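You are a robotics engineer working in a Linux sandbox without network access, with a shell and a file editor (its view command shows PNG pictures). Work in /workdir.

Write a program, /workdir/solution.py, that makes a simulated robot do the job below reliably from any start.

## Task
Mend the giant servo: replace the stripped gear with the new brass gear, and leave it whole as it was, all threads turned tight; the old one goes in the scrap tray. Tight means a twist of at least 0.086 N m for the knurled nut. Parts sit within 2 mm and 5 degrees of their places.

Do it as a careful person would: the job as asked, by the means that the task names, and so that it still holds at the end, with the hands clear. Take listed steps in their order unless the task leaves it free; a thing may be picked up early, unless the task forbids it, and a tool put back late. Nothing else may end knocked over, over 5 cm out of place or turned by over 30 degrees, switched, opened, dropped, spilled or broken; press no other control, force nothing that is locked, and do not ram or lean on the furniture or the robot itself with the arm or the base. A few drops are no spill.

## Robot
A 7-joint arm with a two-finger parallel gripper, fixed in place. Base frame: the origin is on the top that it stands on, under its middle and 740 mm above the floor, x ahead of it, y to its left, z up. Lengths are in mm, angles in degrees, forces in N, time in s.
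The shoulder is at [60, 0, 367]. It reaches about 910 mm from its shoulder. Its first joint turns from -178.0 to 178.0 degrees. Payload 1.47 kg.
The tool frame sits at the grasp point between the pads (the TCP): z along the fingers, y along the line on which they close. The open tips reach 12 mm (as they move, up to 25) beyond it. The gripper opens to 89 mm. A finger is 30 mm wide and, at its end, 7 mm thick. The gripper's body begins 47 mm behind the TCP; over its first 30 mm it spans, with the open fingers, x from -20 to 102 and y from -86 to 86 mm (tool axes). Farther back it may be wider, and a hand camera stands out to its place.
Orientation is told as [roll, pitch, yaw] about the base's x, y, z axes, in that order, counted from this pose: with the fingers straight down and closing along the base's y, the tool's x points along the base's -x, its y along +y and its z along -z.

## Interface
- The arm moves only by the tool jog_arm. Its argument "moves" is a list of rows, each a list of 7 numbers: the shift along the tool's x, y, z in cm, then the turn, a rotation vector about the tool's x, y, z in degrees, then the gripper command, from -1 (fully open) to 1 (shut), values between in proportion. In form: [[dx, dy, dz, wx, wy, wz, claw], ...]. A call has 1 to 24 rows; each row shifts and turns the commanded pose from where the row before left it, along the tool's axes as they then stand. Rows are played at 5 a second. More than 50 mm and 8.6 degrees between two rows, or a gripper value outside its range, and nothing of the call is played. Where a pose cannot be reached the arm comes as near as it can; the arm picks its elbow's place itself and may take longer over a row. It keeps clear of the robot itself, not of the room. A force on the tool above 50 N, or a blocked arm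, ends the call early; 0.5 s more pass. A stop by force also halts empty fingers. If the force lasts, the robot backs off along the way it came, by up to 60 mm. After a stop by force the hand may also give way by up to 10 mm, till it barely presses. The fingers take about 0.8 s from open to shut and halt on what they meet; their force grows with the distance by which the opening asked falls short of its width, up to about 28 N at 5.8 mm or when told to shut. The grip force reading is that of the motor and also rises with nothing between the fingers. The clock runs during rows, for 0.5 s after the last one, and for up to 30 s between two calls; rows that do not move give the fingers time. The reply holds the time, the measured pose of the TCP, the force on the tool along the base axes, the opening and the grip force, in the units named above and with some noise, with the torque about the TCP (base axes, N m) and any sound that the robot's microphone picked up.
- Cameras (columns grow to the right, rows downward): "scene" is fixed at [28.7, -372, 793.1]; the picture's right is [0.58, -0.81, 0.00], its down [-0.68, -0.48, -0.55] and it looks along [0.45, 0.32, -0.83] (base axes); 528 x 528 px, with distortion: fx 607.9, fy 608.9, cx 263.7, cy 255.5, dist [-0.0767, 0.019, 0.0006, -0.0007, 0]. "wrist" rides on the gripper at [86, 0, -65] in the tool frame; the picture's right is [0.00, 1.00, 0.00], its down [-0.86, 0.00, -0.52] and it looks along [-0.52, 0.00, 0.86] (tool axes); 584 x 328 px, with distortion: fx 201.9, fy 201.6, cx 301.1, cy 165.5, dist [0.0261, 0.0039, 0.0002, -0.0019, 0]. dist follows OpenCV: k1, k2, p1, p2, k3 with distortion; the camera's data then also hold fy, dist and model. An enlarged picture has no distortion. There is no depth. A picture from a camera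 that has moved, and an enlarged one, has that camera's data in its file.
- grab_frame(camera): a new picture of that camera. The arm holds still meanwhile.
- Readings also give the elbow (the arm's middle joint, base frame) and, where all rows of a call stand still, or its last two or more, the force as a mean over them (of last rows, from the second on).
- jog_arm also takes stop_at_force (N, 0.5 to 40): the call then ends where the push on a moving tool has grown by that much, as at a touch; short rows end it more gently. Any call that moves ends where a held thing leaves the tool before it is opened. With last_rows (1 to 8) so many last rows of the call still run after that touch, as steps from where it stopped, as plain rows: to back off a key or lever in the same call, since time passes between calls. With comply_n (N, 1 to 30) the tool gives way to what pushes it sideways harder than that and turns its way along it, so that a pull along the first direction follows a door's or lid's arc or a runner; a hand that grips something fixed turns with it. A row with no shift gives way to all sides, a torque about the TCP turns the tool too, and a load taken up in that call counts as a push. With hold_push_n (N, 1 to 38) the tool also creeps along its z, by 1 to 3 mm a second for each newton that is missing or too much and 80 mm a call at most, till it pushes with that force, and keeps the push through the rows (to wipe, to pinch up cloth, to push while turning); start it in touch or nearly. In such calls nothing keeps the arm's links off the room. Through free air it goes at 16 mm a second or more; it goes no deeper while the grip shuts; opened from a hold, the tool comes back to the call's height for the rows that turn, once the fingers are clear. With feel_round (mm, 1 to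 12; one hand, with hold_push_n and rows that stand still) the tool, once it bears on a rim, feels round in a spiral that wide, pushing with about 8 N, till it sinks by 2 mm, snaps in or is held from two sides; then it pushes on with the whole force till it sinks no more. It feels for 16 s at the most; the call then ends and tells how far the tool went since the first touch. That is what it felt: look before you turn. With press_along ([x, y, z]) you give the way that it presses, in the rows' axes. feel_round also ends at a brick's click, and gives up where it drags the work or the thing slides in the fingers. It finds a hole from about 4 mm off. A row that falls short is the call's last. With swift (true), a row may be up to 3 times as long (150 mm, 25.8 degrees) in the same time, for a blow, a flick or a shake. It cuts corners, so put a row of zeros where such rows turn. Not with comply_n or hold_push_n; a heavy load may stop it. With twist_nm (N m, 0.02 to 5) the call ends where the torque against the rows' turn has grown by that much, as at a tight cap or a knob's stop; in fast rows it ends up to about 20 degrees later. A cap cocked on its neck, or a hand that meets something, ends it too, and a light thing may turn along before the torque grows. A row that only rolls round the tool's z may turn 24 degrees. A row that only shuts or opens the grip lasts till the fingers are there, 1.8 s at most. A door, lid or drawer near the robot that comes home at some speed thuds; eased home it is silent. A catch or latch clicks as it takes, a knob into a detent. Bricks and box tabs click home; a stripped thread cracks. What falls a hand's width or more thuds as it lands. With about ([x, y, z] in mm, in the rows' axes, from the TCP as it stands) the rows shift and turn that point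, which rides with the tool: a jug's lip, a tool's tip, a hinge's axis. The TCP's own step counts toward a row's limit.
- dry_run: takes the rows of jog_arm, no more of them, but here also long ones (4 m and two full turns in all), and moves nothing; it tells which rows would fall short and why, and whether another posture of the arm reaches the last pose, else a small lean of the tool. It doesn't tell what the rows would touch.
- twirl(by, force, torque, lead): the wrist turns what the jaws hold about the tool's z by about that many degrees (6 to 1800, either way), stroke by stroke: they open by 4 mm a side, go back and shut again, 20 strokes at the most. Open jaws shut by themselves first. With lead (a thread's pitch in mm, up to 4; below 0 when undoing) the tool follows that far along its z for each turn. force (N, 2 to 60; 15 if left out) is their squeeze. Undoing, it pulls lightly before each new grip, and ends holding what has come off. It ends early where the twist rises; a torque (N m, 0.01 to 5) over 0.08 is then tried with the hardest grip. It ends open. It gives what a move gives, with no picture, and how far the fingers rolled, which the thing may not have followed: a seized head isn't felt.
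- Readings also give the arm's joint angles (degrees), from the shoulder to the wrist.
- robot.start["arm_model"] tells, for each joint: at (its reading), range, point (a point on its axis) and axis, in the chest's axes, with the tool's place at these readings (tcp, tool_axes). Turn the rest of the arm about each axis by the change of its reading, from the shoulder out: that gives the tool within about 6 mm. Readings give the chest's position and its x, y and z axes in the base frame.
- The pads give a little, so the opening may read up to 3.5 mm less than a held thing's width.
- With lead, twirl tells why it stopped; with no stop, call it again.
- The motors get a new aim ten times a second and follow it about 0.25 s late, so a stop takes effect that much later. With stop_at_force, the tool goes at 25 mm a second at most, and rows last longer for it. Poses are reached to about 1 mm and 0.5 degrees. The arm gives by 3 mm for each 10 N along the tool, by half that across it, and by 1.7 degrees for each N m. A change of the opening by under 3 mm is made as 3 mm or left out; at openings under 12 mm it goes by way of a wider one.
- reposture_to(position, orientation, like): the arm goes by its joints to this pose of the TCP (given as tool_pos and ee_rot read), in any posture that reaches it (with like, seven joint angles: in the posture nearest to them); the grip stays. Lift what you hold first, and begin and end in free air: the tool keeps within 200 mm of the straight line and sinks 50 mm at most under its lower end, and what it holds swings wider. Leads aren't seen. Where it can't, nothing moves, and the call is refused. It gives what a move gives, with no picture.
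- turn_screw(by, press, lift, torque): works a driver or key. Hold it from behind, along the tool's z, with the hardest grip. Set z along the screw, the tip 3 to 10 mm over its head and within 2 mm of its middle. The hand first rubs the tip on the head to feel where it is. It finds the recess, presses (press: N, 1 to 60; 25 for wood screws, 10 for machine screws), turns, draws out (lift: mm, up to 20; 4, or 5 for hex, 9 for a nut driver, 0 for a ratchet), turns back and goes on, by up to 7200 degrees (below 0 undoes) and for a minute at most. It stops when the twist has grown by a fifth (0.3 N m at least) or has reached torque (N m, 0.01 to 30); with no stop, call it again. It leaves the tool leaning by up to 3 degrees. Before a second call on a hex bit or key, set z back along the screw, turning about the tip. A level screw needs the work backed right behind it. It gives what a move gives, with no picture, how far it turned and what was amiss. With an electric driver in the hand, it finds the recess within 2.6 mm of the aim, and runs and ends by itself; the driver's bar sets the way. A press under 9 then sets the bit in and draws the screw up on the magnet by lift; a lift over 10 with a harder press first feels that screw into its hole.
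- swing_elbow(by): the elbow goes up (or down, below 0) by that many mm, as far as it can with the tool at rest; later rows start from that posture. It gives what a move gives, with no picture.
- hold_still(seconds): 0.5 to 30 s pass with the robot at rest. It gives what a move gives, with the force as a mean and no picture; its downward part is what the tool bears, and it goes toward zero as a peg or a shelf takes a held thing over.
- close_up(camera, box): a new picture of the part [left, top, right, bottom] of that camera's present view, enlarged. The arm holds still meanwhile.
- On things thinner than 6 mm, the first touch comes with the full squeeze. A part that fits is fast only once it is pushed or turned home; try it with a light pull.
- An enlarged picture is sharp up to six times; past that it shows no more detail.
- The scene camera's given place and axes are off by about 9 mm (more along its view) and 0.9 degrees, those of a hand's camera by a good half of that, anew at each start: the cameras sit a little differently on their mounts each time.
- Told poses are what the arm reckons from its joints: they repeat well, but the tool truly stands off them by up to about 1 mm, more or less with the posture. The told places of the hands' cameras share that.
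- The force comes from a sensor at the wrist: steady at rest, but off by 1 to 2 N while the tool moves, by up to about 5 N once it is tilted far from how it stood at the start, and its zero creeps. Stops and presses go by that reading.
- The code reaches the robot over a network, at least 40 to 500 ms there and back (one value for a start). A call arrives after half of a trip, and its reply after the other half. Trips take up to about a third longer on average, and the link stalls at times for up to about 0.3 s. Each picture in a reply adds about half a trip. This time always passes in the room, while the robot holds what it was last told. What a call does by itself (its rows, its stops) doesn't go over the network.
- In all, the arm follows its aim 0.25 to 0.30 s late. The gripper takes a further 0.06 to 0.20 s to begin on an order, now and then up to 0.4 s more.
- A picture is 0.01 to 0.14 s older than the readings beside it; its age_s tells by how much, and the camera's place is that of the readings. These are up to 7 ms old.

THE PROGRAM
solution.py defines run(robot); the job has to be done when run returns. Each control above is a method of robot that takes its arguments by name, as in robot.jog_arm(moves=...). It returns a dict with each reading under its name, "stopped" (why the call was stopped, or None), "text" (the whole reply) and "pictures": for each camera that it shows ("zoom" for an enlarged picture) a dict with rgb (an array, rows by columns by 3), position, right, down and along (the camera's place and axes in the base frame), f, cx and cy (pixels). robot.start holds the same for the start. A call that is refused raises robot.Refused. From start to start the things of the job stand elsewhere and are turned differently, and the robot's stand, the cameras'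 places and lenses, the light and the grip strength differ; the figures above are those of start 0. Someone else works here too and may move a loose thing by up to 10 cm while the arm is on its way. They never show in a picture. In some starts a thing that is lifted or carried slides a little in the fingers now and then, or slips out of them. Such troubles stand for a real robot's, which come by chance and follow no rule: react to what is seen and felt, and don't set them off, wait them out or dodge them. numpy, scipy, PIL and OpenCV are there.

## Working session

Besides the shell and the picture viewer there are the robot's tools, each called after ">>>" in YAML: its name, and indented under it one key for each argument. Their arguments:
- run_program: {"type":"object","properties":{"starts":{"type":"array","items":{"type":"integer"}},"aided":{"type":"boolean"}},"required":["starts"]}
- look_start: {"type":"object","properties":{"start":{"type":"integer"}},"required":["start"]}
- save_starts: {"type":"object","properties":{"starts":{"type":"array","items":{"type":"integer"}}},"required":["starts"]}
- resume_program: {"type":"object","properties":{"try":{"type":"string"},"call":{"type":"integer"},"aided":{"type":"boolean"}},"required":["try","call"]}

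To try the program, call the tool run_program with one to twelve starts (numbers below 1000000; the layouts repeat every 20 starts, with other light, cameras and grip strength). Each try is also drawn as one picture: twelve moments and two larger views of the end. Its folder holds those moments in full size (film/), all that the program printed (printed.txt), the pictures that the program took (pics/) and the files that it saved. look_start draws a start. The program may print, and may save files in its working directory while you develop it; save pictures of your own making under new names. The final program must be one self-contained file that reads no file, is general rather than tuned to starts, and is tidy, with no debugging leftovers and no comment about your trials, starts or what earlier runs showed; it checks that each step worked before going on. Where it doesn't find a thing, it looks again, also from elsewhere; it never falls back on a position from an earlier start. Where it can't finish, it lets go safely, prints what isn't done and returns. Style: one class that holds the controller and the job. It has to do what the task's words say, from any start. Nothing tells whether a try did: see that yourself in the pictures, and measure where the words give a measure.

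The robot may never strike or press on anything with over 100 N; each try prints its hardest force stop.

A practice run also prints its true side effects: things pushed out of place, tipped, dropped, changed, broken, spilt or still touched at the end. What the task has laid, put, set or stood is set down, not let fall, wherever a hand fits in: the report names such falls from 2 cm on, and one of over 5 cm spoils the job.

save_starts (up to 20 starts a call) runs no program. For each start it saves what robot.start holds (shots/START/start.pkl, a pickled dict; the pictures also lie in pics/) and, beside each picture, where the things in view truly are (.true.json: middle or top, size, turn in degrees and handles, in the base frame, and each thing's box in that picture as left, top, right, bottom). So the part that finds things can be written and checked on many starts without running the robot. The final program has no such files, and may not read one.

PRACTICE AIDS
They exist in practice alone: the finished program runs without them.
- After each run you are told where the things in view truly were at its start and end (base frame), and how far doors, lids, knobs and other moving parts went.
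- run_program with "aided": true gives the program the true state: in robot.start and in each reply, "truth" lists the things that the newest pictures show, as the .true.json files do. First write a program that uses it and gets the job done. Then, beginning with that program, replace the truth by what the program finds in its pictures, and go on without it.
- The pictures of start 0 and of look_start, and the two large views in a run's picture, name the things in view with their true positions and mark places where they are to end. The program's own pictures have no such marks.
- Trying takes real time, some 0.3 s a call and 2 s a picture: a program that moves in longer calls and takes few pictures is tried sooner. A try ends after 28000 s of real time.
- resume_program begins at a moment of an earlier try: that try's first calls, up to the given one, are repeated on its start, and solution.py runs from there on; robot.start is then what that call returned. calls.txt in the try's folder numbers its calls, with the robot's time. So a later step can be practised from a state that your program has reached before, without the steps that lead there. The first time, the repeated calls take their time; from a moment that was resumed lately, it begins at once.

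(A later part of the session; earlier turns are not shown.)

```bash
cd /workdir && wc -l main.py && sed -n 1,420p main.py
```

```text
1387 main.py
"""Mend the giant servo: open it, swap the stripped gear for the brass one, and close it again.

Lengths are in mm and angles in degrees. A pose is a 4 x 4 matrix in the base frame. A part's
own frame lies in its underside, on its bore. The servo's frame lies on the table under the
threaded post, with x toward the motor gear.
"""
from contextlib import suppress
from functools import partial
from types import SimpleNamespace as Record

import cv2
import numpy as np
from numpy.linalg import inv, norm
from scipy.optimize import least_squares, minimize
from scipy.spatial.transform import Rotation

CRUISE = 135.0      # tool height at which a held part clears the servo
HIGH = 300.0        # tool height at which the fingers clear all that stands on the table
REACH = 765.0       # how far out the straight hand gets to the table
JAW_TRAVEL = 89.0
FINGER_REACH = 25.0
STROKE = 150.0      # the wrist turns the nut between plus and minus this angle
PITCH = 0.7
TIGHT = 0.086       # N m
TRIES = 10
PATIENCE = 1200.0   # seconds after which a step is not begun again
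LEANS = (-28, 68)   # how far the hand can lean, camera down or up, with its fingers at the table
SURE = 0.4          # share of a part's edges that must be seen in a wide search
LIKELY = 0.3        # where the part is expected, or is seen from several sides
FAINT = 0.18        # and where nothing better turns up


# ---------------------------------------------------------------------------------- geometry

def frame(place=(0, 0, 0), turn=(0, 0, 0)):
    pose = np.eye(4)
    pose[:3, :3] = Rotation.from_rotvec(np.array(turn, float), degrees=True).as_matrix()
    pose[:3, 3] = place
    return pose


def upright(x, y, z, yaw=0.0):
    return frame((x, y, z), (0, 0, yaw))


def hand_at(x, y, z, yaw, lean=0.0):
    """The tool with its fingers straight down, or leaning about the line on which they close."""
    return upright(x, y, z, yaw) @ frame(turn=(0, 180 + lean, 0))


def raised(pose, by):
    return frame((0, 0, by)) @ pose


def apply(pose, points):
    return np.asarray(points) @ pose[:3, :3].T + pose[:3, 3]


def turn_of(pose):
    return Rotation.from_matrix(pose[:3, :3]).as_rotvec(degrees=True)


def yaw_of(pose):
    return np.degrees(np.arctan2(-pose[0, 1], pose[1, 1]))


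def bearing_of(pose):
    return np.degrees(np.arctan2(pose[1, 3], pose[0, 3]))


def tilt_of(pose):
    return np.degrees(np.arccos(np.clip(pose[2, 2], -1, 1)))


def wrap(angle, period=360.0):
    return (angle + period / 2) % period - period / 2


def polar(radius, angle):
    return np.stack([radius * np.cos(np.radians(angle)), radius * np.sin(np.radians(angle))], -1)


def circle(radii, count):
    """Points on level circles round the origin, so many on each."""
    flat = polar(np.reshape(radii, (-1, 1)), np.arange(count) * 360 / count).reshape(-1, 2)
    return np.c_[flat, np.zeros(len(flat))]


def grid(xs, ys, zs):
    return np.stack(np.meshgrid(xs, ys, zs), -1).reshape(-1, 3).astype(float)


def spread(reach, step):
    return np.arange(-np.ceil(reach / step), np.ceil(reach / step) + 1) * step


# ------------------------------------------------------------------------------------ shapes
# A shape is a set of edge elements, each a pair of points close together on an edge.

def outline(corners, z, step):
    corners = np.vstack([corners, corners[:1]])
    run = np.concatenate([[0], np.cumsum(norm(np.diff(corners, axis=0), axis=1))])
    count = max(4, round(run[-1] / step))
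    at = (np.arange(count)[:, None] + [0.45, 0.55]) * run[-1] / count
    return np.dstack([np.interp(at, run, corners[:, 0]), np.interp(at, run, corners[:, 1]), np.full_like(at, z)])


def ring(radius, z, step, centre=(0, 0)):
    return outline(polar(radius, np.arange(0, 360, 2)) + centre, z, step)


def oblong(back, front, side, z, step):
    return outline(np.array([[back, -side], [front, -side], [front, side], [back, side]]), z, step)


def teeth(count, radius, z, slope):
    """The flanks of a gear's teeth, one tooth on the x axis."""
    angles = (np.arange(count)[:, None, None] + np.outer([-1, 1], [0.26 + slope / 10, 0.26 - slope / 10]))
    flanks = polar(np.array([radius - 0.07, radius + 0.07]), angles * 360 / count).reshape(-1, 2, 2)
    return np.dstack([flanks, np.full(flanks.shape[:2], z)])


def layer(low, high, size, toothed=False):
    """A slice of a part between two heights: round with this radius, or with these corners."""
    corners = polar(size, np.arange(0, 360, 15)) if np.isscalar(size) else np.array(size, float)
    sides = np.roll(corners, -1, 0) - corners
    normals = sides[:, ::-1] * [1, -1] / norm(sides, axis=1)[:, None]
    return Record(low=low, high=high, corners=corners, toothed=toothed, normals=normals, bounds=(corners * normals).sum(1))


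def bore(radius, height):
    return np.vstack([ring(radius, 0, 0.5), ring(radius, height, 0.5)])


def hull(part):
    return np.array([(*corner, z) for one in part.layers for corner in one.corners for z in (one.low, one.high)])


def waist(part):
    """The middle of a part's widest layer."""
    widest = max(part.layers, key=lambda one: one.corners.max())
    return np.array([part.grip[0], 0, (widest.low + widest.high) / 2])


def resting(part, tilt):
    """The pose of a part that lies tilted on the table, with its middle over the origin."""
    pose = frame(turn=(tilt, 0, 0)) @ frame((-part.grip[0], 0, -part.height / 2))
    return raised(pose, -apply(pose, hull(part))[:, 2].min())


def uprights(places, low, high, step):
    """Edges along a part's axis at these places."""
    count = max(1, round((high - low) / step))
    heights = low + (np.arange(count)[:, None] + [0.45, 0.55]) * (high - low) / count
    return np.array([[(*place, z) for z in pair] for place in places for pair in heights])


def visible_edges(part, eye, sharp):
    """The edges of a part as seen from a point in its frame; teeth are grooves when sharp, else a plain rim."""
    step = max(1.0, part.radius / 14)
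    edges = [part.holes]
    for one in part.layers:
        if sharp and one.toothed:
            edges.append(uprights(1.04 * outline(one.corners, 0, step)[:, 0, :2], one.low, one.high, np.inf))
        else:
            across = one.corners @ [-eye[1], eye[0]]
            edges += [outline(one.corners, one.low, step), outline(one.corners, one.high, step),
                      uprights(one.corners[[across.argmin(), across.argmax()]], one.low, one.high, step)]
    edges = np.vstack(edges)
    rays = (eye - edges[:, :1]) / norm(eye)
    probes = edges[:, :1] + rays * np.geomspace(0.7, 2 * part.radius + 8, 16)[:, None]
    hidden = [((probes[..., :2] @ one.normals.T < one.bounds - 0.2).all(-1)
               & (probes[..., 2] > one.low) & (probes[..., 2] < one.high)).any(1) for one in part.layers]
    return edges[~np.any(hidden, 0)]


HORN_HOLES = polar(12.42, np.arange(0, 360, 30))

# edges: what shows from above. layers, holes: its solid form. tilts: the ways that it can lie.
# period: the turn after which it looks the same. width: its size between the jaws.
# grip: the tool's place in its frame. offset: how far toward the post the hand keeps, to miss the motor gear.
# seat: its place in the servo's frame. entry: the height over the seat at which its bore begins to guide it.
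# slack: the height over the seat at which it may be let go.
# colour: its red and blue tint and its brightness against the table. grain: the search's coarseness.
NUT = Record(
    name='knurled nut', edges=np.vstack([ring(7.6, 11, 0.8), ring(2.32, 11, 0.3)]),
    layers=[layer(0, 3, 5.3), layer(3, 11, 7.6)], holes=bore(2.32, 11), tilts=(0, 90, 180),
    period=0, radius=8, height=11, width=15.3, grip=(0, 0, 28), offset=0,
    seat=(0, 0, 82), entry=8, slack=1.2, colour=(-0.1, 0.25, 0), grain=0.3)
HORN = Record(
    name='horn', edges=np.vstack([ring(15.87, 8, 1.5)] + [ring(0.77, 8, 0.8, at) for at in HORN_HOLES]),
    layers=[layer(0, 3, 6.6), layer(3, 8, 15.9)], holes=bore(3.4, 8), tilts=(0, 90, 180),
    period=30, radius=16, height=8, width=31.9, grip=(0, 0, 26.5), offset=0,
    seat=(0, 0, 74), entry=16, slack=1.2, colour=(0.8, 0.2, 0), grain=0.3)
COVER = Record(
    name='gear cover', edges=np.vstack([oblong(-14.8, 47, 16, 25, 2.5), ring(8.85, 27, 3), ring(4.55, 27, 1)]),
    layers=[layer(0, 25, [(-14.8, -16), (47, -16), (47, 16), (-14.8, 16)]), layer(25, 27, 8.85)],
    holes=np.vstack([oblong(-12.8, 45, 14, 0, 2.5), ring(4.55, 27, 1)]), tilts=(0, 90, -90, 180),
    period=360, radius=36, height=27, width=33.0, grip=(16, 0, 29), offset=0,
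    seat=(0, 0, 46), entry=22, slack=2.2, colour=(-0.1, 0.25, -1.0), grain=0.7)
OUTPUT = Record(
    name='output gear', edges=np.vstack([ring(2.2, 31, 0.5), ring(2.97, 31, 0.7), teeth(34, 12.13, 15.8, 0.1)]),
    layers=[layer(0, 11, 5.7), layer(11, 15.8, 12.2, True), layer(15.8, 25, 4), layer(25, 31, 3.35)],
    holes=bore(2.2, 31), tilts=(0, 58, 90, 119, 180),
    period=360 / 34, radius=13, height=31, width=24.1, grip=(0, 0, 27.5), offset=0,
    seat=(0, 0, 49), entry=41, slack=1.2, colour=(-0.1, 0.25, 0), grain=0.3)
STRIPPED = Record(
    name='stripped gear', edges=np.vstack([ring(1.62, 16, 0.6), teeth(11, 3.5, 16, 0.1), teeth(11, 3.9, 16, 0.1)]),
    layers=[layer(0, 4.5, 3.4), layer(4.5, 9.25, 10.1, True), layer(9.25, 16, 3.7, True)],
    holes=bore(1.62, 16), tilts=(0, 32, 90, 133, 180),
    period=360 / 11, radius=11, height=16, width=20.3, grip=(0, 0, 28.5), offset=8,
    seat=(17.1, 0, 49), entry=19, slack=2.2, colour=(-0.07, 0.17, 0), grain=0.3)
BRASS = Record(**{**vars(STRIPPED), 'name': 'brass gear', 'colour': (0.05, -0.45, 0)})
PARTS = (NUT, HORN, COVER, OUTPUT, STRIPPED, BRASS)
HOUSING = Record(edges=np.vstack([oblong(-14.8, 47, 16, 71, 2), oblong(-48, 80, 37.5, 5.7, 4)]),
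                 period=360, radius=50, height=72, grain=1.0)
TAB = Record(edges=np.vstack([oblong(-5.9, 4, 13, 0, 1), ring(2.5, 0.8, 0.8, (0, 7.1)), ring(2.5, 0.8, 0.8, (0, -7.1))]),
             period=0, radius=14, height=0, grain=0.3)
PLATE_BOX = ((-48, -37.5, -9), (80, 37.5, 6))
SERVO_BOXES = (PLATE_BOX, ((-36, -17, -9), (68, 17, 73)), ((-11, -11, -9), (11, 11, 94)))
# What parts may lie on. level: the height of its outline. low, high: the bounds of its tint.
TRAY = Record(name='scrap tray', size=(110, 85), level=14, floor=4, low=(-1.2, -0.4), high=(-0.25, 0.3),
              boxes=[((x, -42, 0), (x + 6, 42, 25)) for x in (-55, 49)]
              + [((-55, y, 0), (55, y + 6, 25)) for y in (-42, 36)])
BOARD = Record(name='pin board', size=(170, 50), level=7, floor=8, low=(0.085, -0.2), high=(0.35, 0.1),
               boxes=[((-85, -25, 0), (85, 25, 8))] + [((x - 4, -4, 0), (x + 4, 4, 17)) for x in (-60, -20, 20, 60)])
THREAD_START = 4.2  # the loose nut rests this far over its seat


# ------------------------------------------------------------------------------------ vision

def new_view(picture, correction):
    axes = Rotation.from_matrix(np.stack([picture['right'], picture['down'], picture['along']], 1))
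    told = frame(picture['position'], axes.as_rotvec(degrees=True))
    return Record(light=np.log(picture['rgb'].astype(np.float32) + 12), told=told, pose=told @ correction,
                  focal=np.array([picture['f'], picture.get('fy', picture['f'])]),
                  centre=np.array([picture['cx'], picture['cy']]), lens=picture.get('dist'), fields={})


def project(view, points):
    local = (np.asarray(points) - view.pose[:3, 3]) @ view.pose[:3, :3]
    flat = local[..., :2] / np.maximum(local[..., 2:], 1e-3)
    if view.lens is not None:
        k1, k2, p1, p2 = view.lens[:4]
        square = np.minimum((flat ** 2).sum(-1, keepdims=True), 4.0)
        flat = flat * (1 + k1 * square + k2 * square ** 2 + 2 * (flat @ [p2, p1])[..., None]) + square * [p2, p1]
    return flat * view.focal + view.centre


def on_level(view, pixels, z):
    """Where the rays through these pixels meet the height z."""
    flat = (np.asarray(pixels, float) - view.centre) / view.focal
    if view.lens is not None:
        flat = cv2.undistortPoints(flat.reshape(-1, 1, 2), np.eye(3), np.array(view.lens, float)).reshape(flat.shape)
    rays = np.concatenate([flat, np.ones_like(flat[..., :1])], -1) @ view.pose[:3, :3].T
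    return view.pose[:3, 3] + rays * (z - view.pose[2, 3]) / rays[..., 2:]


def footprints(view):
    """Where each pixel's ray meets the table."""
    return on_level(view, np.dstack(np.indices(view.light.shape[:2])[::-1]), 0)


def finger_zone(view):
    """The rows of a wide wrist view that the fingers reach into."""
    return np.arange(len(view.light))[:, None] > 0.58 * len(view.light)


def scale_at(view, point):
    """Pixels to the mm."""
    return view.focal[0] / max(1.0, (point - view.pose[:3, 3]) @ view.pose[:3, 2])


def sample(image, pixels):
    rows = np.clip(pixels, -9, 9999).astype(np.float32).reshape(-1, pixels.shape[-2], 2)
    values = [cv2.remap(image, rows[k:k + 30000], None, cv2.INTER_LINEAR) for k in range(0, len(rows), 30000)]
    return np.concatenate(values).reshape(pixels.shape[:-1] + image.shape[2:])


def tint(light):
    """Red and blue against green, which shade leaves nearly alone."""
    return light[..., ::2] - light[..., 1:2]


def edge_field(view, blur):
    """Thin edges as vectors at twice their direction, so that dark on light counts like light on dark."""
    if 0 not in view.fields:
        smooth = cv2.GaussianBlur(view.light, (0, 0), 1.0)
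        slope = cv2.Sobel(smooth, -1, 1, 0) + 1j * cv2.Sobel(smooth, -1, 0, 1)
        slope = np.take_along_axis(slope, abs(slope).argmax(2)[..., None], 2)[..., 0]
        noise = max(2.5 * np.median(abs(slope)), 0.05)
        thin = cv2.Canny((1000 * slope.real).astype(np.int16), (1000 * slope.imag).astype(np.int16),
                         1000 * noise, 1500 * noise, L2gradient=True) > 0
        field = thin * np.minimum(1, abs(slope) / (3 * noise)) * np.exp(2j * np.angle(slope))
        view.fields[0] = np.dstack([field.real, field.imag]).astype(np.float32)
    if blur not in view.fields:
        view.fields[blur] = cv2.GaussianBlur(view.fields[0], (0, 0), blur) * np.float32(blur * np.sqrt(2 * np.pi))
    return view.fields[blur]


def match(view, edges, pose, blur, shifts=((0.0, 0.0, 0.0),)):
    """The share of the edges that a view shows, for each shift of the pose."""
    ends = apply(pose, edges)
    along = np.diff(project(view, ends), axis=1)[:, 0]
    twice = 2 * np.arctan2(along[:, 0], -along[:, 1])
    scores = []
    for batch in np.array_split(np.asarray(shifts), len(shifts) // 500 + 1):
        seen = sample(edge_field(view, blur), project(view, ends.mean(1) + batch[:, None]))
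        scores.append(seen[..., 0] @ np.cos(twice) + seen[..., 1] @ np.sin(twice))
    return np.concatenate(scores) / len(edges)


def refine(view, shape, pose, free):
    """The best pose near this one, and its match.

    free: what may change; 0 and 1 shift it level, 2 along the line of sight, 3 to 5 turn it about its own axes.
    """
    top = frame((0, 0, shape.height))
    sight = (pose @ top - view.pose)[:3, 3]
    steps = np.diag(np.repeat([0.25, 15 / shape.radius], 3))
    steps[2, :3] = sight / 100

    def moved(amounts):
        change = amounts @ steps[list(free)]
        return frame(change[:3]) @ pose @ top @ frame(turn=change[3:]) @ inv(top)

    amounts = np.zeros(len(free))
    for blur in (2.5, 1.3):
        simplex = amounts + np.eye(len(free) + 1, len(free), -1)
        best = minimize(lambda trial: trial @ trial / 2000 - match(view, shape.edges, moved(trial), blur)[0], amounts,
                        method='Nelder-Mead', options={'initial_simplex': simplex, 'xatol': 0.03, 'fatol': 0.001})
        amounts = best.x
    return moved(amounts), -best.fun


def locate(view, shape, guess, reach, lifts=(0.0,), swing=180.0):
    """Search a view for a shape: within reach of a guess, at these lifts and turned by up to swing."""
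    scale = scale_at(view, apply(guess, (0, 0, shape.height)))
    blur = max(1.3, round(shape.grain * scale, 1))
    step = 1.4 * blur / scale
    shifts = grid(spread(reach, step), spread(reach, step), lifts)
    found = []
    for turn in spread(min(swing, shape.period / 2), np.degrees(1.3 * step / shape.radius)):
        turned = guess @ upright(0, 0, 0, turn)
        scores = match(view, shape.edges, turned, blur, shifts)
        found.append((scores.max(), frame(shifts[scores.argmax()]) @ turned))
    found.sort(key=lambda entry: -entry[0])
    free = (0, 1, 5) if shape.period else (0, 1)
    return max((refine(view, shape, pose, free) for _, pose in found[:3]), key=lambda entry: entry[1])


def crossing(sightings, point):
    """Where the lines of sight to a point of a part meet, given (view, the part's pose as seen) for each line."""
    rows, values = [[0, 0, 0.03]], [0.03 * apply(sightings[0][1], point)[2]]
    for view, pose in sightings:
        ray = apply(pose, point) - view.pose[:3, 3]
        across = np.eye(3) - np.outer(ray, ray) / (ray @ ray)
        rows.extend(across)
        values.extend(across @ view.pose[:3, 3])
    return np.linalg.lstsq(rows, values, rcond=None)[0]


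def softened(view, point):
    """A view made so coarse that a gear's teeth at this point blend into a rim."""
    by = min(1.0, 1.6 / scale_at(view, point))
    return Record(**{**vars(view), 'light': cv2.resize(view.light, None, fx=by, fy=by, interpolation=cv2.INTER_AREA),
                     'focal': view.focal * by, 'centre': (view.centre + 0.5) * by - 0.5, 'fields': {}})


def lie_of(views, part, place, levels):
    """The likeliest of the ways that a part can lie near a place on one of these levels, and its match."""
    unit = max(1.0, part.radius / 18)
    soft = [(softened(view, np.array([*place, levels[0]])), False) for view in views]

    def search(looks, tilt, base, shifts, turns, blur):
        found, rest = [], resting(part, tilt)
        for turn in turns / unit if tilt % 180 or part is COVER else [0]:
            pose, scores = base @ upright(0, 0, 0, turn) @ rest, []
            for view, sharp in looks:
                edges = visible_edges(part, apply(inv(pose), view.pose[:3, 3]), sharp)
                pixels = max(1, round(blur * unit * scale_at(view, base[:3, 3])))
                scores.append((match(view, edges, pose, pixels, shifts) - 0.15) * np.sqrt(len(edges)) / 10)
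            scores = np.mean(scores, 0)
            found.append((frame(shifts[scores.argmax()]) @ pose @ inv(rest), scores.max()))
        return max(found, key=lambda entry: entry[1])

    wide, fine, found = spread(14, 1) * unit, spread(1.6, 0.4) * unit, []
    for tilt in part.tilts:
        base, _ = search(soft, tilt, upright(*place, 0), grid(wide, wide, levels), np.arange(0, 360 * unit, 15), 0.6)
        base, score = search(soft + [(view, True) for view in views], tilt, base,
                             grid(fine, fine, spread(2, 1)), spread(12, 4), 0.4)
        found.append((base @ resting(part, tilt), score))
    return max(found, key=lambda entry: entry[1])


def red_spots(view):
    """Red things of the horn's size, each with how much its surroundings look like a wooden top."""
    red, blue = np.moveaxis(tint(view.light), 2, 0)
    mask = cv2.morphologyEx(((red > 0.55) & (blue > -0.35)).astype(np.uint8), cv2.MORPH_CLOSE, np.ones((3, 3)))
    _, _, boxes, centres = cv2.connectedComponentsWithStats(mask)
    around = circle([50, 70, 90], 36) - (0, 0, 40)
    spots = []
    for box, centre in zip(boxes[1:], centres[1:]):
        place = on_level(view, centre, 80)
        if 18 < max(box[2:4]) / scale_at(view, place) < 60 and 200 < norm(place[:2]) < 850:
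            spots.append((np.median(sample(red - blue, project(view, place + around))), place))
    return spots


def inside(pose, box, points, margin=0.0):
    local = apply(inv(pose), points)
    return ((local > np.subtract(box[0], margin)) & (local < np.add(box[1], margin))).all(-1)


def disc(radius):
    return cv2.getStructuringElement(cv2.MORPH_ELLIPSE, (2 * int(radius) + 1,) * 2)


def tinted(colour, thing):
    """Where a colour, taken against the table's, is that of the tray or the pin board."""
```

```bash
cd /workdir && sed -n 420,900p main.py
```

```text
    """Where a colour, taken against the table's, is that of the tray or the pin board."""
    return ((colour[..., :2] > thing.low) & (colour[..., :2] < thing.high)).all(-1) & (colour[..., 2] > -1.5)


def likeness(colour, part):
    """About 1 where a colour, taken against the table's, is that of a part."""
    foreign = tinted(colour, TRAY) | (tinted(colour, BOARD) & (part is COVER))
    return (np.minimum(colour @ part.colour / norm(part.colour) ** 2, 1.2) * ~foreign).astype(np.float32)


def hand_points(gap):
    """Points on the fingers, under the gripper's body and along the wrist's slim side, in the tool's frame."""
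    fingers = [grid(np.linspace(-17, 17, 7), np.outer([-1, 1], gap / 2 + np.linspace(-3, 9 + 0.8 * up, 4)).ravel(),
                    [FINGER_REACH - up]) for up in (0, 12, 24, 40)]
    wrist = [grid([-28 if up < 100 else -55], spread(60 if up < 190 else 100, 20), [-up]) for up in range(60, 320, 18)]
    return np.vstack(fingers), grid(np.linspace(-28, 110, 11), np.linspace(-94, 94, 13), [-45]), np.vstack(wrist)


# --------------------------------------------------------------------------------------- job

class ServoMender:
    """Drives the arm and the wrist camera through the repair."""

    def __init__(self, robot):
        self.robot = robot
        self.claw = -1.0
        self.latched = False    # whether the cover was last heard to snap home rather than to pop off
        self.bias = np.eye(4)   # takes the tool's readings to the frame in which the camera's place is told
        self.take(robot.start)
        self.correction = np.eye(4)
        self.camera = new_view(robot.start['pictures']['wrist'], self.correction)
        self.mount = inv(self.tool) @ self.camera.told
        self.servo = None       # the servo's frame
        self.survey = []        # wide views from high up
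        self.table = None       # the table's colour
        self.tab = None         # a mounting tab in the servo's frame, as a landmark
        self.seats = {part.name: frame(part.seat) for part in PARTS}
        self.stands = {}        # where the tray and the pin board were last seen
        self.blocked = []       # places and yaws at which the hand did not get down
        self.poses = {}         # where each part was last seen
        self.part = None        # the part in the fingers
        self.held = None        # its pose in the tool's frame

    # ------------------------------------------------------------------------------- motion

    def take(self, reply):
        """Keep the readings of a reply."""
        self.reply = reply
        turn = Rotation.from_euler('xyz', reply['ee_rot'], degrees=True).as_rotvec(degrees=True)
        self.tool = self.bias @ frame(reply['tool_pos'], turn) @ hand_at(0, 0, 0, 0)
        heard = str(reply.get('heard', ''))
        if 'snap' in heard or 'pop' in heard:
            self.latched = heard.rfind('snap') > heard.rfind('pop')

    def jog(self, rows, **options):
        """Play rows of a shift (mm) and a turn; false if the arm stopped early."""
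        moves = [[float(v) for v in (*np.divide(row[:3], 10), *row[3:], self.claw)] for row in rows]
        for first in range(0, len(moves), 24):
            self.take(self.robot.jog_arm(moves=moves[first:first + 24], **options))
            if self.part and (self.reply['finger_gap'] < 3 or self.emptied()):
                self.lose()
            if self.reply['stopped']:
                return False
        return True

    def emptied(self):
        return 'left the tool' in (self.reply['stopped'] or '')

    def lose(self):
        """The part has left the pads: note where, and get the fingers clear of it."""
        part = self.part
        self.remember(part, self.tool @ self.held)
        self.let_go(part)
        self.rise_to(max(CRUISE, self.tool[2, 3]), 10)
        raise RuntimeError(f'the {part.name} slipped out of the fingers')

    def rest(self):
        self.take(self.robot.hold_still(seconds=0.5))

    def set_jaws(self, gap):
        self.claw = float(np.clip(1 - 2 * gap / JAW_TRAVEL, -1, 1))

    def grip(self, gap):
        self.set_jaws(gap)
        self.jog([np.zeros(6)])

    def wrist_angle(self):
        return self.reply['joint angles'][6]

    def move(self, goal, step=40.0, **options):
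        """Go straight to a pose, rolling whichever way the wrist allows; false if stopped."""
        start, change = self.tool, inv(self.tool) @ goal
        swing = wrap(bearing_of(goal) - bearing_of(start))
        roll = yaw_of(change)
        if abs(self.wrist_angle() + swing + roll) > 180:
            roll -= 360 * np.sign(self.wrist_angle() + swing + roll)
        lean = turn_of(upright(0, 0, 0, -roll) @ change)
        count = int(max(norm(change[:3, 3]) / step, (abs(roll) + norm(lean)) / 8.4)) + 1
        way = [frame(share * change[:3, 3], (0, 0, share * roll)) @ frame(turn=share * lean)
               for share in np.linspace(0, 1, count + 1)]
        steps = [inv(before) @ after for before, after in zip(way, way[1:])]
        if self.jog([(*row[:3, 3], *turn_of(row)) for row in steps], **options):
            return True
        return self.emptied() and self.move(goal, step, **options)

    def rise_to(self, height, step=30.0, **options):
        return self.move(raised(self.tool, height - self.tool[2, 3]), step, **options)

    def travel(self, goal):
        """Go to a pose by way of a safe height."""
        level = max(CRUISE, goal[2, 3])
        if self.tool[2, 3] < CRUISE - 5:
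            self.rise_to(CRUISE)
        self.move(raised(goal, level - goal[2, 3]))
        if norm((self.tool - goal)[:2, 3]) > 8 and self.straighten():
            self.move(raised(goal, level - goal[2, 3]))
        if goal[2, 3] < level and not self.move(goal, 5, stop_at_force=6):
            self.blocked.append((goal[:3, 3], yaw_of(goal)))
            self.withdraw()
            raise RuntimeError('the hand met something on its way down')

    def raise_elbow(self):
        self.take(self.robot.swing_elbow(by=200))

    def straighten(self):
        """Put the arm back in its plain posture if the shoulder or wrist has flipped, which cuts its reach.

        True if it had to.
        """
        if abs(self.reply['joint angles'][4]) > 25:
            self.raise_elbow()
        pose, bearing = self.tool, bearing_of(self.tool)
        swivel, _, _, _, twist, bend, _ = self.reply['joint angles']
        if abs(wrap(swivel - bearing)) < 70 and abs(twist) < 70 and bend > 0:
            return False
        note('FLIPPED', np.array(self.reply['joint angles']))  # DEV
        self.rise_to(HIGH)
        self.move(hand_at(*polar(450, bearing), HIGH + 100, yaw_of(pose)))
        plain = [bearing, 0, 0, 100, 0, 80, np.clip(wrap(bearing + 180 - yaw_of(pose)), -170, 170)]
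        with suppress(self.robot.Refused):
            self.take(self.robot.reposture_to(position=self.reply['tool_pos'], orientation=self.reply['ee_rot'],
                                              like=[float(angle) for angle in plain]))
        note('PLAIN', np.array(self.reply['joint angles']))  # DEV
        self.move(raised(pose, HIGH - pose[2, 3]))
        return True

    def lean_to(self, lean):
        """Lean the hand where it is, in stages, keeping the elbow up and so clear of the things round it."""
        place, yaw = self.tool[:3, 3], yaw_of(self.tool)
        now = np.degrees(np.arcsin(self.tool[2, 0]))
        for stage in np.linspace(now, lean, int((abs(lean - now) + 20) / 24) + 1)[1:]:
            self.move(hand_at(*place, yaw, stage))
            self.raise_elbow()

    def withdraw(self):
        """Rise to the cruising height and stand the hand straight."""
        self.rise_to(max(CRUISE, self.tool[2, 3]))
        self.lean_to(0)

    def roll(self, angle, step=23.0, **options):
        """Turn about the tool's own axis; false if stopped."""
        count = int(abs(angle) / step) + 1
        return self.jog([(0, 0, 0, 0, 0, angle / count)] * count, **options)

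    # ------------------------------------------------------------------------------ looking

    def wide(self):
        return new_view(self.robot.grab_frame(camera='wrist')['pictures']['wrist'], self.correction)

    def zoom(self, point, half):
        """An enlarged wrist view that shows at least half (mm) on all sides of a point."""
        self.camera.pose = self.tool @ self.mount @ self.correction
        size = np.array(self.camera.light.shape[1::-1], float)
        box = size * np.clip(half * scale_at(self.camera, point) / size[1], 1 / 12, 0.49)
        middle = np.clip(project(self.camera, point), box, size - box)
        reply = self.robot.close_up(camera='wrist', box=[float(v) for v in (*(middle - box), *(middle + box))])
        return new_view(reply['pictures']['zoom'], self.correction)

    def horn_guesses(self):
        """Places where the horn may be, the likeliest first; then more, as the wrist camera looks round."""
        start = raised(self.tool, max(0, HIGH + 50 - self.tool[2, 3]))
        views = [new_view(self.robot.start['pictures'][name], np.eye(4)) for name in ('scene', 'wrist')]
        for wrist in (0, 120, -120, None):
            spots = sorted((spot for view in views for spot in red_spots(view)), key=lambda spot: -spot[0])
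            yield from (place for _, place in spots[:3])
            if wrist is not None:
                self.move(start, 20, stop_at_force=10)
                self.roll(wrist - self.wrist_angle(), 8, stop_at_force=10)
                views = [new_view(self.robot.grab_frame(camera='scene')['pictures']['scene'], np.eye(4)), self.wide()]

    def sight_horn(self, guess, swing):
        """An enlarged view toward a rough guess of the horn's pose, its pose in that view, and the match."""
        top = apply(guess, (0, 0, HORN.height))
        view = self.zoom(top, 40)
        spots = [place for _, place in red_spots(view) if norm((place - top)[:2]) < 45] or [top]
        sights = [on_level(view, project(view, spots[0]), 80 + lift) - (0, 0, 6) for lift in spread(24, 6)]
        found = [locate(view, HORN, upright(*sight, yaw_of(guess)), 7, swing=swing) for sight in sights]
        return view, *max(found, key=lambda entry: entry[1])

    def find_servo(self):
        """Find the horn, then the way that the servo's housing lies under it."""
        for x, y, _ in self.horn_guesses():
            facing = np.degrees(np.arctan2(y, x)) + 180
            yaw = facing + np.clip(wrap(yaw_of(self.tool) - facing), -150, 150)
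            self.move(hand_at(x, y, HIGH, yaw), 20, stop_at_force=10)
            self.straighten()
            view, horn, score = self.sight_horn(upright(x, y, HORN.seat[2]), 180)
            note('horn', horn, score)  # DEV
            if score < SURE:
                continue
            horn, _ = refine(view, HORN, horn, (0, 1, 2, 5))
            self.calibrate([(view, horn, 0.6)])
            x, y = self.poses[HORN.name][:2, 3]
            self.servo, score = locate(self.zoom(np.array([x, y, 40]), 85), HOUSING, upright(x, y, 0), 3)
            note('housing', self.servo, score)  # DEV
            if score > 0.25:
                return view, horn
        raise RuntimeError('the servo was not found')

    def calibrate(self, sightings):
        """Fit the camera's true mounting and the horn's place to sightings: (view, horn as seen, its doubt)."""
        holes = np.c_[HORN_HOLES, np.full(12, HORN.height)]
        pixels = [project(view, apply(horn, holes)) for view, horn, _ in sightings]

        def errors(values):
            model = apply(upright(*values[6:8], HORN.seat[2], values[8]), holes)
            terms = [values[:3] / 5, values[3:6] / 0.8]
            for (view, _, doubt), seen in zip(sightings, pixels):
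                trial = Record(**{**vars(view), 'pose': view.told @ frame(values[:3], values[3:6])})
                off = (on_level(trial, seen, model[0, 2]) - model)[:, :2]
                terms += [off.mean(0) / doubt, (off - off.mean(0)).ravel() * 2 / doubt]
            return np.concatenate(terms)

        last = sightings[-1][1]
        values = least_squares(errors, [0] * 6 + [*last[:2, 3], yaw_of(last)]).x
        note('calib', values, norm(errors(values)))  # DEV
        self.correction = frame(values[:3], values[3:6])
        self.poses[HORN.name] = upright(*values[6:8], HORN.seat[2], values[8])

    def align(self, stations):
        """Fit the camera's told mounting and the bias of the readings to pairs of tool and camera poses."""
        rows = np.vstack([np.c_[tool[:3, :3], np.eye(3, 2)] for tool, _ in stations])
        values = np.linalg.lstsq(rows, np.hstack([(told - tool)[:3, 3] for tool, told in stations]), rcond=None)[0]
        turns = Rotation.from_matrix([(inv(tool) @ told)[:3, :3] for tool, told in stations])
        self.mount = frame(values[:3], turns.mean().as_rotvec(degrees=True))
        self.bias = frame((*values[3:], 0))
        self.tool = self.bias @ self.tool
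        note('align', values)  # DEV

    def work_yaw(self):
        """The hand's yaw at the servo: jaws across the housing, wrist near the middle of its range."""
        outward = self.servo[:2, 0] @ self.servo[:2, 3] > 0
        return yaw_of(self.servo) + 180 * outward

    def measure_horn(self, sightings):
        """Calibrate the camera on the horn's holes, seen from close by and from several sides."""
        stations = []
        for height, roll, doubt in ((175, 0, 0.3), (118, 0, 0.15), (118, 100, 0.1), (118, -200, 0.1), (118, 100, 0.15)):
            horn = self.poses[HORN.name]
            if roll:
                self.roll(roll)
            else:
                self.move(hand_at(*horn[:2, 3], height, self.work_yaw()), 30, stop_at_force=10)
            self.rest()
            view = self.zoom(apply(horn, (0, 0, HORN.height)), 24)
            stations.append((self.tool, view.told))
            seen, score = locate(view, HORN, horn, 7, (-8, -4, 0, 4, 8), 4)
            note('sight', seen, score)  # DEV
            if score < SURE:
                view, seen, score = self.sight_horn(horn, 4)
                note('wide sight', seen, score)  # DEV
            if score > SURE:
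                sightings.append((view, refine(view, HORN, seen, range(6))[0], doubt))
                self.calibrate(sightings)
        if len(sightings) < 5:
            raise RuntimeError('the horn could not be measured')
        self.align(stations)

    def measure_servo(self):
        """Fix the servo's frame by the horn and the housing, and note a landmark that stays when they are off."""
        post = self.poses[HORN.name][:2, 3]
        self.servo = upright(*post, 0, yaw_of(self.servo))
        outward = abs(wrap(self.work_yaw() - yaw_of(self.servo))) > 90
        tab = upright(53.5, 0, 34.5) if outward else upright(-21.5, 0, 34.5, 180)
        near = self.zoom((self.servo @ tab)[:3, 3], 22)
        self.move(hand_at(*post, 175, self.work_yaw()))
        housing, score = refine(self.zoom(apply(self.servo, (16, 0, 50)), 70), HOUSING, self.servo, (0, 1, 5))
        self.servo = upright(*post, 0, yaw_of(housing))
        note('servo', self.servo, score)  # DEV
        tab, score = locate(near, TAB, self.servo @ tab, 3)
        self.tab = inv(self.servo) @ tab
        note('tab', self.tab, score)  # DEV
        self.seats[HORN.name] = inv(self.servo) @ self.poses[HORN.name]
        self.poses = {part.name: self.home(part) for part in PARTS if part is not BRASS}

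    def read_survey(self):
        """Take the table's colour, the tray, the pin board and a guess at the brass gear from the wide views."""
        for view in self.survey:
            view.pose = view.told @ self.correction
        around = apply(self.servo, circle([70, 95, 120], 36))
        colours = np.vstack([sample(view.light, project(view, around)) for view in self.survey])
        self.table = np.median(colours[colours[:, 1] > np.percentile(colours[:, 1], 40)], 0)
        for view in self.survey:
            self.note_stands(view)
        spots = sorted((spot for view in self.survey for spot in self.spots(view, BRASS)), key=lambda spot: -spot[0])
        note('table', self.table, 'brass spots', *[np.array([s, *p]) for s, p in spots[:6]])  # DEV
        if spots:
            self.poses[BRASS.name] = upright(*spots[0][1], 0)

    def get_bearings(self):
        """Find the servo, survey the table round it and calibrate the camera."""
        self.rise_to(max(HIGH, self.tool[2, 3]))
        first = self.find_servo()
        self.survey = []
        for wrist in np.copysign(1, self.wrist_angle()) * np.array([120, -120, 0]):
            self.roll(wrist - self.wrist_angle())
            self.survey.append(self.wide())
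        self.measure_horn([(*first, 0.6)])
        self.measure_servo()
        self.read_survey()
        return True

    def resight(self):
        """Renew the servo's place by its landmark, since the arm's reckoning shifts with its posture."""
        tab = self.servo @ self.tab
        seen, score = locate(self.zoom(tab[:3, 3], 22), TAB, tab, 2.5)
        note('resight', (seen - tab)[:2, 3], score)  # DEV
        if score > SURE:
            self.servo = seen @ inv(self.tab)

    def home(self, part):
        return self.servo @ self.seats[part.name]

    def remember(self, part, pose):
        """Note where a loose part is, whichever way up."""
        self.poses[part.name] = upright(*apply(pose, waist(part))[:2], 0, yaw_of(pose)) @ frame((-part.grip[0], 0, 0))

    def neighbours(self, part):
        """The other loose parts, each with the pose of its middle."""
        return [(other, self.poses[other.name] @ frame((other.grip[0], 0, 0))) for other in PARTS
                if other is not part and other.name in self.poses and self.poses[other.name][2, 3] < 20]

    # ---------------------------------------------------------------------------- the table

    def against_table(self, view):
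        """Each pixel's red and blue tint and brightness, less the table's."""
        if 'colour' not in view.fields:
            light = cv2.GaussianBlur(view.light, (0, 0), 0.8) - self.table
            view.fields['colour'] = np.dstack([tint(light), light[..., 1]]).astype(np.float32)
        return view.fields['colour']

    def bare(self, view):
        """1 where a view shows the bare table."""
        if 'bare' not in view.fields:
            colour = self.against_table(view)
            mask = (abs(colour[..., :2]) < (0.08, 0.11)).all(2) & (colour[..., 2] > -1.0)
            mask = cv2.morphologyEx(mask.astype(np.float32), cv2.MORPH_CLOSE, disc(1))
            view.fields['bare'] = cv2.morphologyEx(mask, cv2.MORPH_OPEN, disc(2))
        return view.fields['bare']

    def ground(self, view):
        """1 where a view shows the table, the tray or the pin board."""
        colour = self.against_table(view)
        return np.maximum(self.bare(view), tinted(colour, TRAY) | tinted(colour, BOARD))

    def low(self, view):
        """1 where a view shows what the gripper's body clears: the ground, the servo's plate or the dark floor."""
        if 'low' not in view.fields:
            places, dark = footprints(view), self.against_table(view)[..., 2] < -1
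            floor = dark & ~finger_zone(view) & (norm(places[..., :2], axis=2) > 300)
            view.fields['low'] = np.maximum(self.ground(view), floor | inside(self.servo, PLATE_BOX, places, 15))
        return view.fields['low']

    def unseen(self, views, points, mask):
        """The share of each row of points that none of the views shows against this mask of theirs."""
        return 1 - np.max([sample(mask(view), project(view, points)) for view in views], 0).mean(-1)

    def top_view(self, view, image, z):
        """An image of a view laid out on the height z, 1.5 mm to the pixel, and each pixel's place."""
        steps = spread(450, 1.5)
        places = (self.servo[:3, 3] + grid(steps, steps, [z])).reshape(len(steps), len(steps), 3)
        return sample(image, project(view, places)), places

    def note_stands(self, view):
        """Know the tray and the pin board by colour and size where a view shows them whole; gives those it shows."""
        shown = {}
        for thing in (TRAY, BOARD):
            colour, places = self.top_view(view, self.against_table(view), thing.level)
            mask = cv2.morphologyEx(tinted(colour, thing).astype(np.uint8), cv2.MORPH_OPEN, disc(2))
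            for contour in cv2.findContours(mask, cv2.RETR_EXTERNAL, cv2.CHAIN_APPROX_SIMPLE)[0]:
                centre, size, yaw = cv2.minAreaRect(places[contour[:, 0, 1], contour[:, 0, 0], :2].astype(np.float32))
                if max(abs(np.sort(size)[::-1] - thing.size)) < 16:
                    shown[thing.name] = (thing, upright(*centre, 0, yaw + 90 * (size[0] < size[1])))
        note('stands', *[value for name, (_, pose) in shown.items() for value in (name, pose)])  # DEV
        self.stands.update(shown)
        return shown

    def level_at(self, x, y):
        """The height of what a part at this place lies on."""
        for thing, pose in self.stands.values():
            if (abs(apply(inv(pose), (x, y, 0))[:2]) < np.divide(thing.size, 2)).all():
                return thing.floor
        return PLATE_BOX[1][2] * inside(self.servo, PLATE_BOX, (x, y, 0))

    def spots(self, view, part, before=()):
        """Patches of a part's colour and size in a wide view, as (promise, place); new ones count double."""
        colour = self.against_table(view)
        like = likeness(colour, part) * ~(finger_zone(view) & (colour[..., 2] < -0.8))
        was_free = np.max([sample(self.ground(old), project(old, footprints(view))) for old in before] or 1, 0)
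        both, places = self.top_view(view, np.dstack([like * was_free, like / 2]).astype(np.float32), 0.7 * part.height)
        like = cv2.morphologyEx(both, cv2.MORPH_TOPHAT, disc(part.width * 0.75)).max(2)
        like = cv2.GaussianBlur(cv2.morphologyEx(like, cv2.MORPH_OPEN, disc(part.width / 7)), (0, 0), part.width / 8)
        peaks = (like == cv2.dilate(like, disc(12))) & (like > 0.15)
        around = circle(part.radius + 25, 24)
        found = []
        for place, strength in zip(places[peaks], like[peaks]):
            ground, low = (self.unseen(self.survey, place * [1, 1, 0] + around, mask) for mask in (self.ground, self.low))
            if norm(place[:2]) < REACH and ground < 0.65 and low < 0.3:
                room = 1.4 - self.unseen([view], place + around, self.ground)
                found.append((strength * room * self.vacancy(part, place), place[:2]))
        return [spot for spot in found if spot[0] > 0]

    def vacancy(self, part, place):
        """How well a part could lie at a place: not within the servo, and hardly where another part was seen."""
        if inside(self.servo, SERVO_BOXES[1], place):
            return 0.0
        return 0.4 if any(norm(place[:2] - pose[:2, 3]) < other.width / 2 + 3 for other, pose in self.neighbours(part)) else 1.0

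    def crowding(self, part, hand, shifts, gap, views):
        """How ill the open hand fits at each of these shifts of its pose; 0 where all is known to be free."""
        fingers, body, wrist = (apply(hand, points) + shifts[:, None] for points in hand_points(gap))
        leaning = tilt_of(hand) < 150
        points = np.concatenate([fingers, body, wrist] if leaning else [fingers, body], 1)
        boxes = [(self.servo, box) for box in SERVO_BOXES]
        boxes += [(pose, box) for thing, pose in self.stands.values() for box in thing.boxes]
        for other, pose in self.neighbours(part):
            half = np.array([other.radius, other.width / 2, 0])
            boxes.append((pose, (-half, half + [0, 0, other.height + self.level_at(*pose[:2, 3])])))
        hits = sum(inside(pose, box, points, 1.0).sum(1) for pose, box in boxes)
        cost = np.sqrt(hits) + 2 * self.unseen(views, fingers, self.bare) + 5 * self.unseen(self.survey + views, body, self.low)
        return cost + 5 * self.unseen(self.survey, wrist, self.low) if leaning else cost

    def look_over(self, x, y, ahead=0.0, used=()):
        """Bring the hand over a place, or ahead of it so that the camera is, at a yaw with room and not yet used."""
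        yaws = yaw_of(self.tool) + np.array([0, 45, -45, 90, -90, 135, -135, 180])
        hands = [hand_at(x, y, CRUISE, yaw) @ frame((-ahead, 0, 0)) for yaw in yaws]
        costs = [2 * self.unseen(self.survey, apply(hand, hand_points(0)[1]), self.low) + 0.02 * k
                 + 0.4 * sum(max(0, 1 - abs(wrap(yaw_of(hand) - yaw)) / 100) for yaw in used)
                 for k, hand in enumerate(hands)]
        self.travel(hands[np.argmin(costs)])

    # ------------------------------------------------------------------------ finding parts

    def guesses(self, part):
        """Where a part was last seen; then what wide views from several places suggest; then the servo's plate."""
        home = self.home(part)
        last = self.poses.get(part.name)
        if last is not None:
            if not self.on_servo(part, last) and norm((last - home)[:2, 3]) < 30:
                yield home
            yield last
        last = (home if last is None else last)[:2, 3]
        to_origin, tried = frame((-part.grip[0], 0, 0)), []
        for place, turn in ((last, 0), (last, 180), *((home[:2, 3], turn) for turn in (90, -90, 180, 0))):
            self.rise_to(HIGH)
            self.move(hand_at(*place, HIGH, self.work_yaw() + turn) @ frame((-40, 0, 0)))
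            view = self.wide()
            self.note_stands(view)
            spots = self.spots(view, part, self.survey)
            spots.sort(key=lambda spot: -spot[0] / np.hypot(180, norm(spot[1] - last)))
            note('spots', *[np.array([s, *p]) for s, p in spots[:6]])  # DEV
            for spot in [spot for _, spot in spots if all(norm(spot - other) > 10 for other in tried)][:3]:
                tried.append(spot)
                yield upright(*spot, 0) @ to_origin
        for place in apply(self.servo, np.vstack([grid(spread(54, 27) + 16, [-28, 28], [0]), grid([-44, 76], [0], [0])])):
            yield upright(*place) @ to_origin

    def on_servo(self, part, pose):
        return norm(pose[:2, 3] - self.home(part)[:2, 3]) < 5 and pose[2, 3] > part.seat[2] - 3

    def glance(self, part):
```

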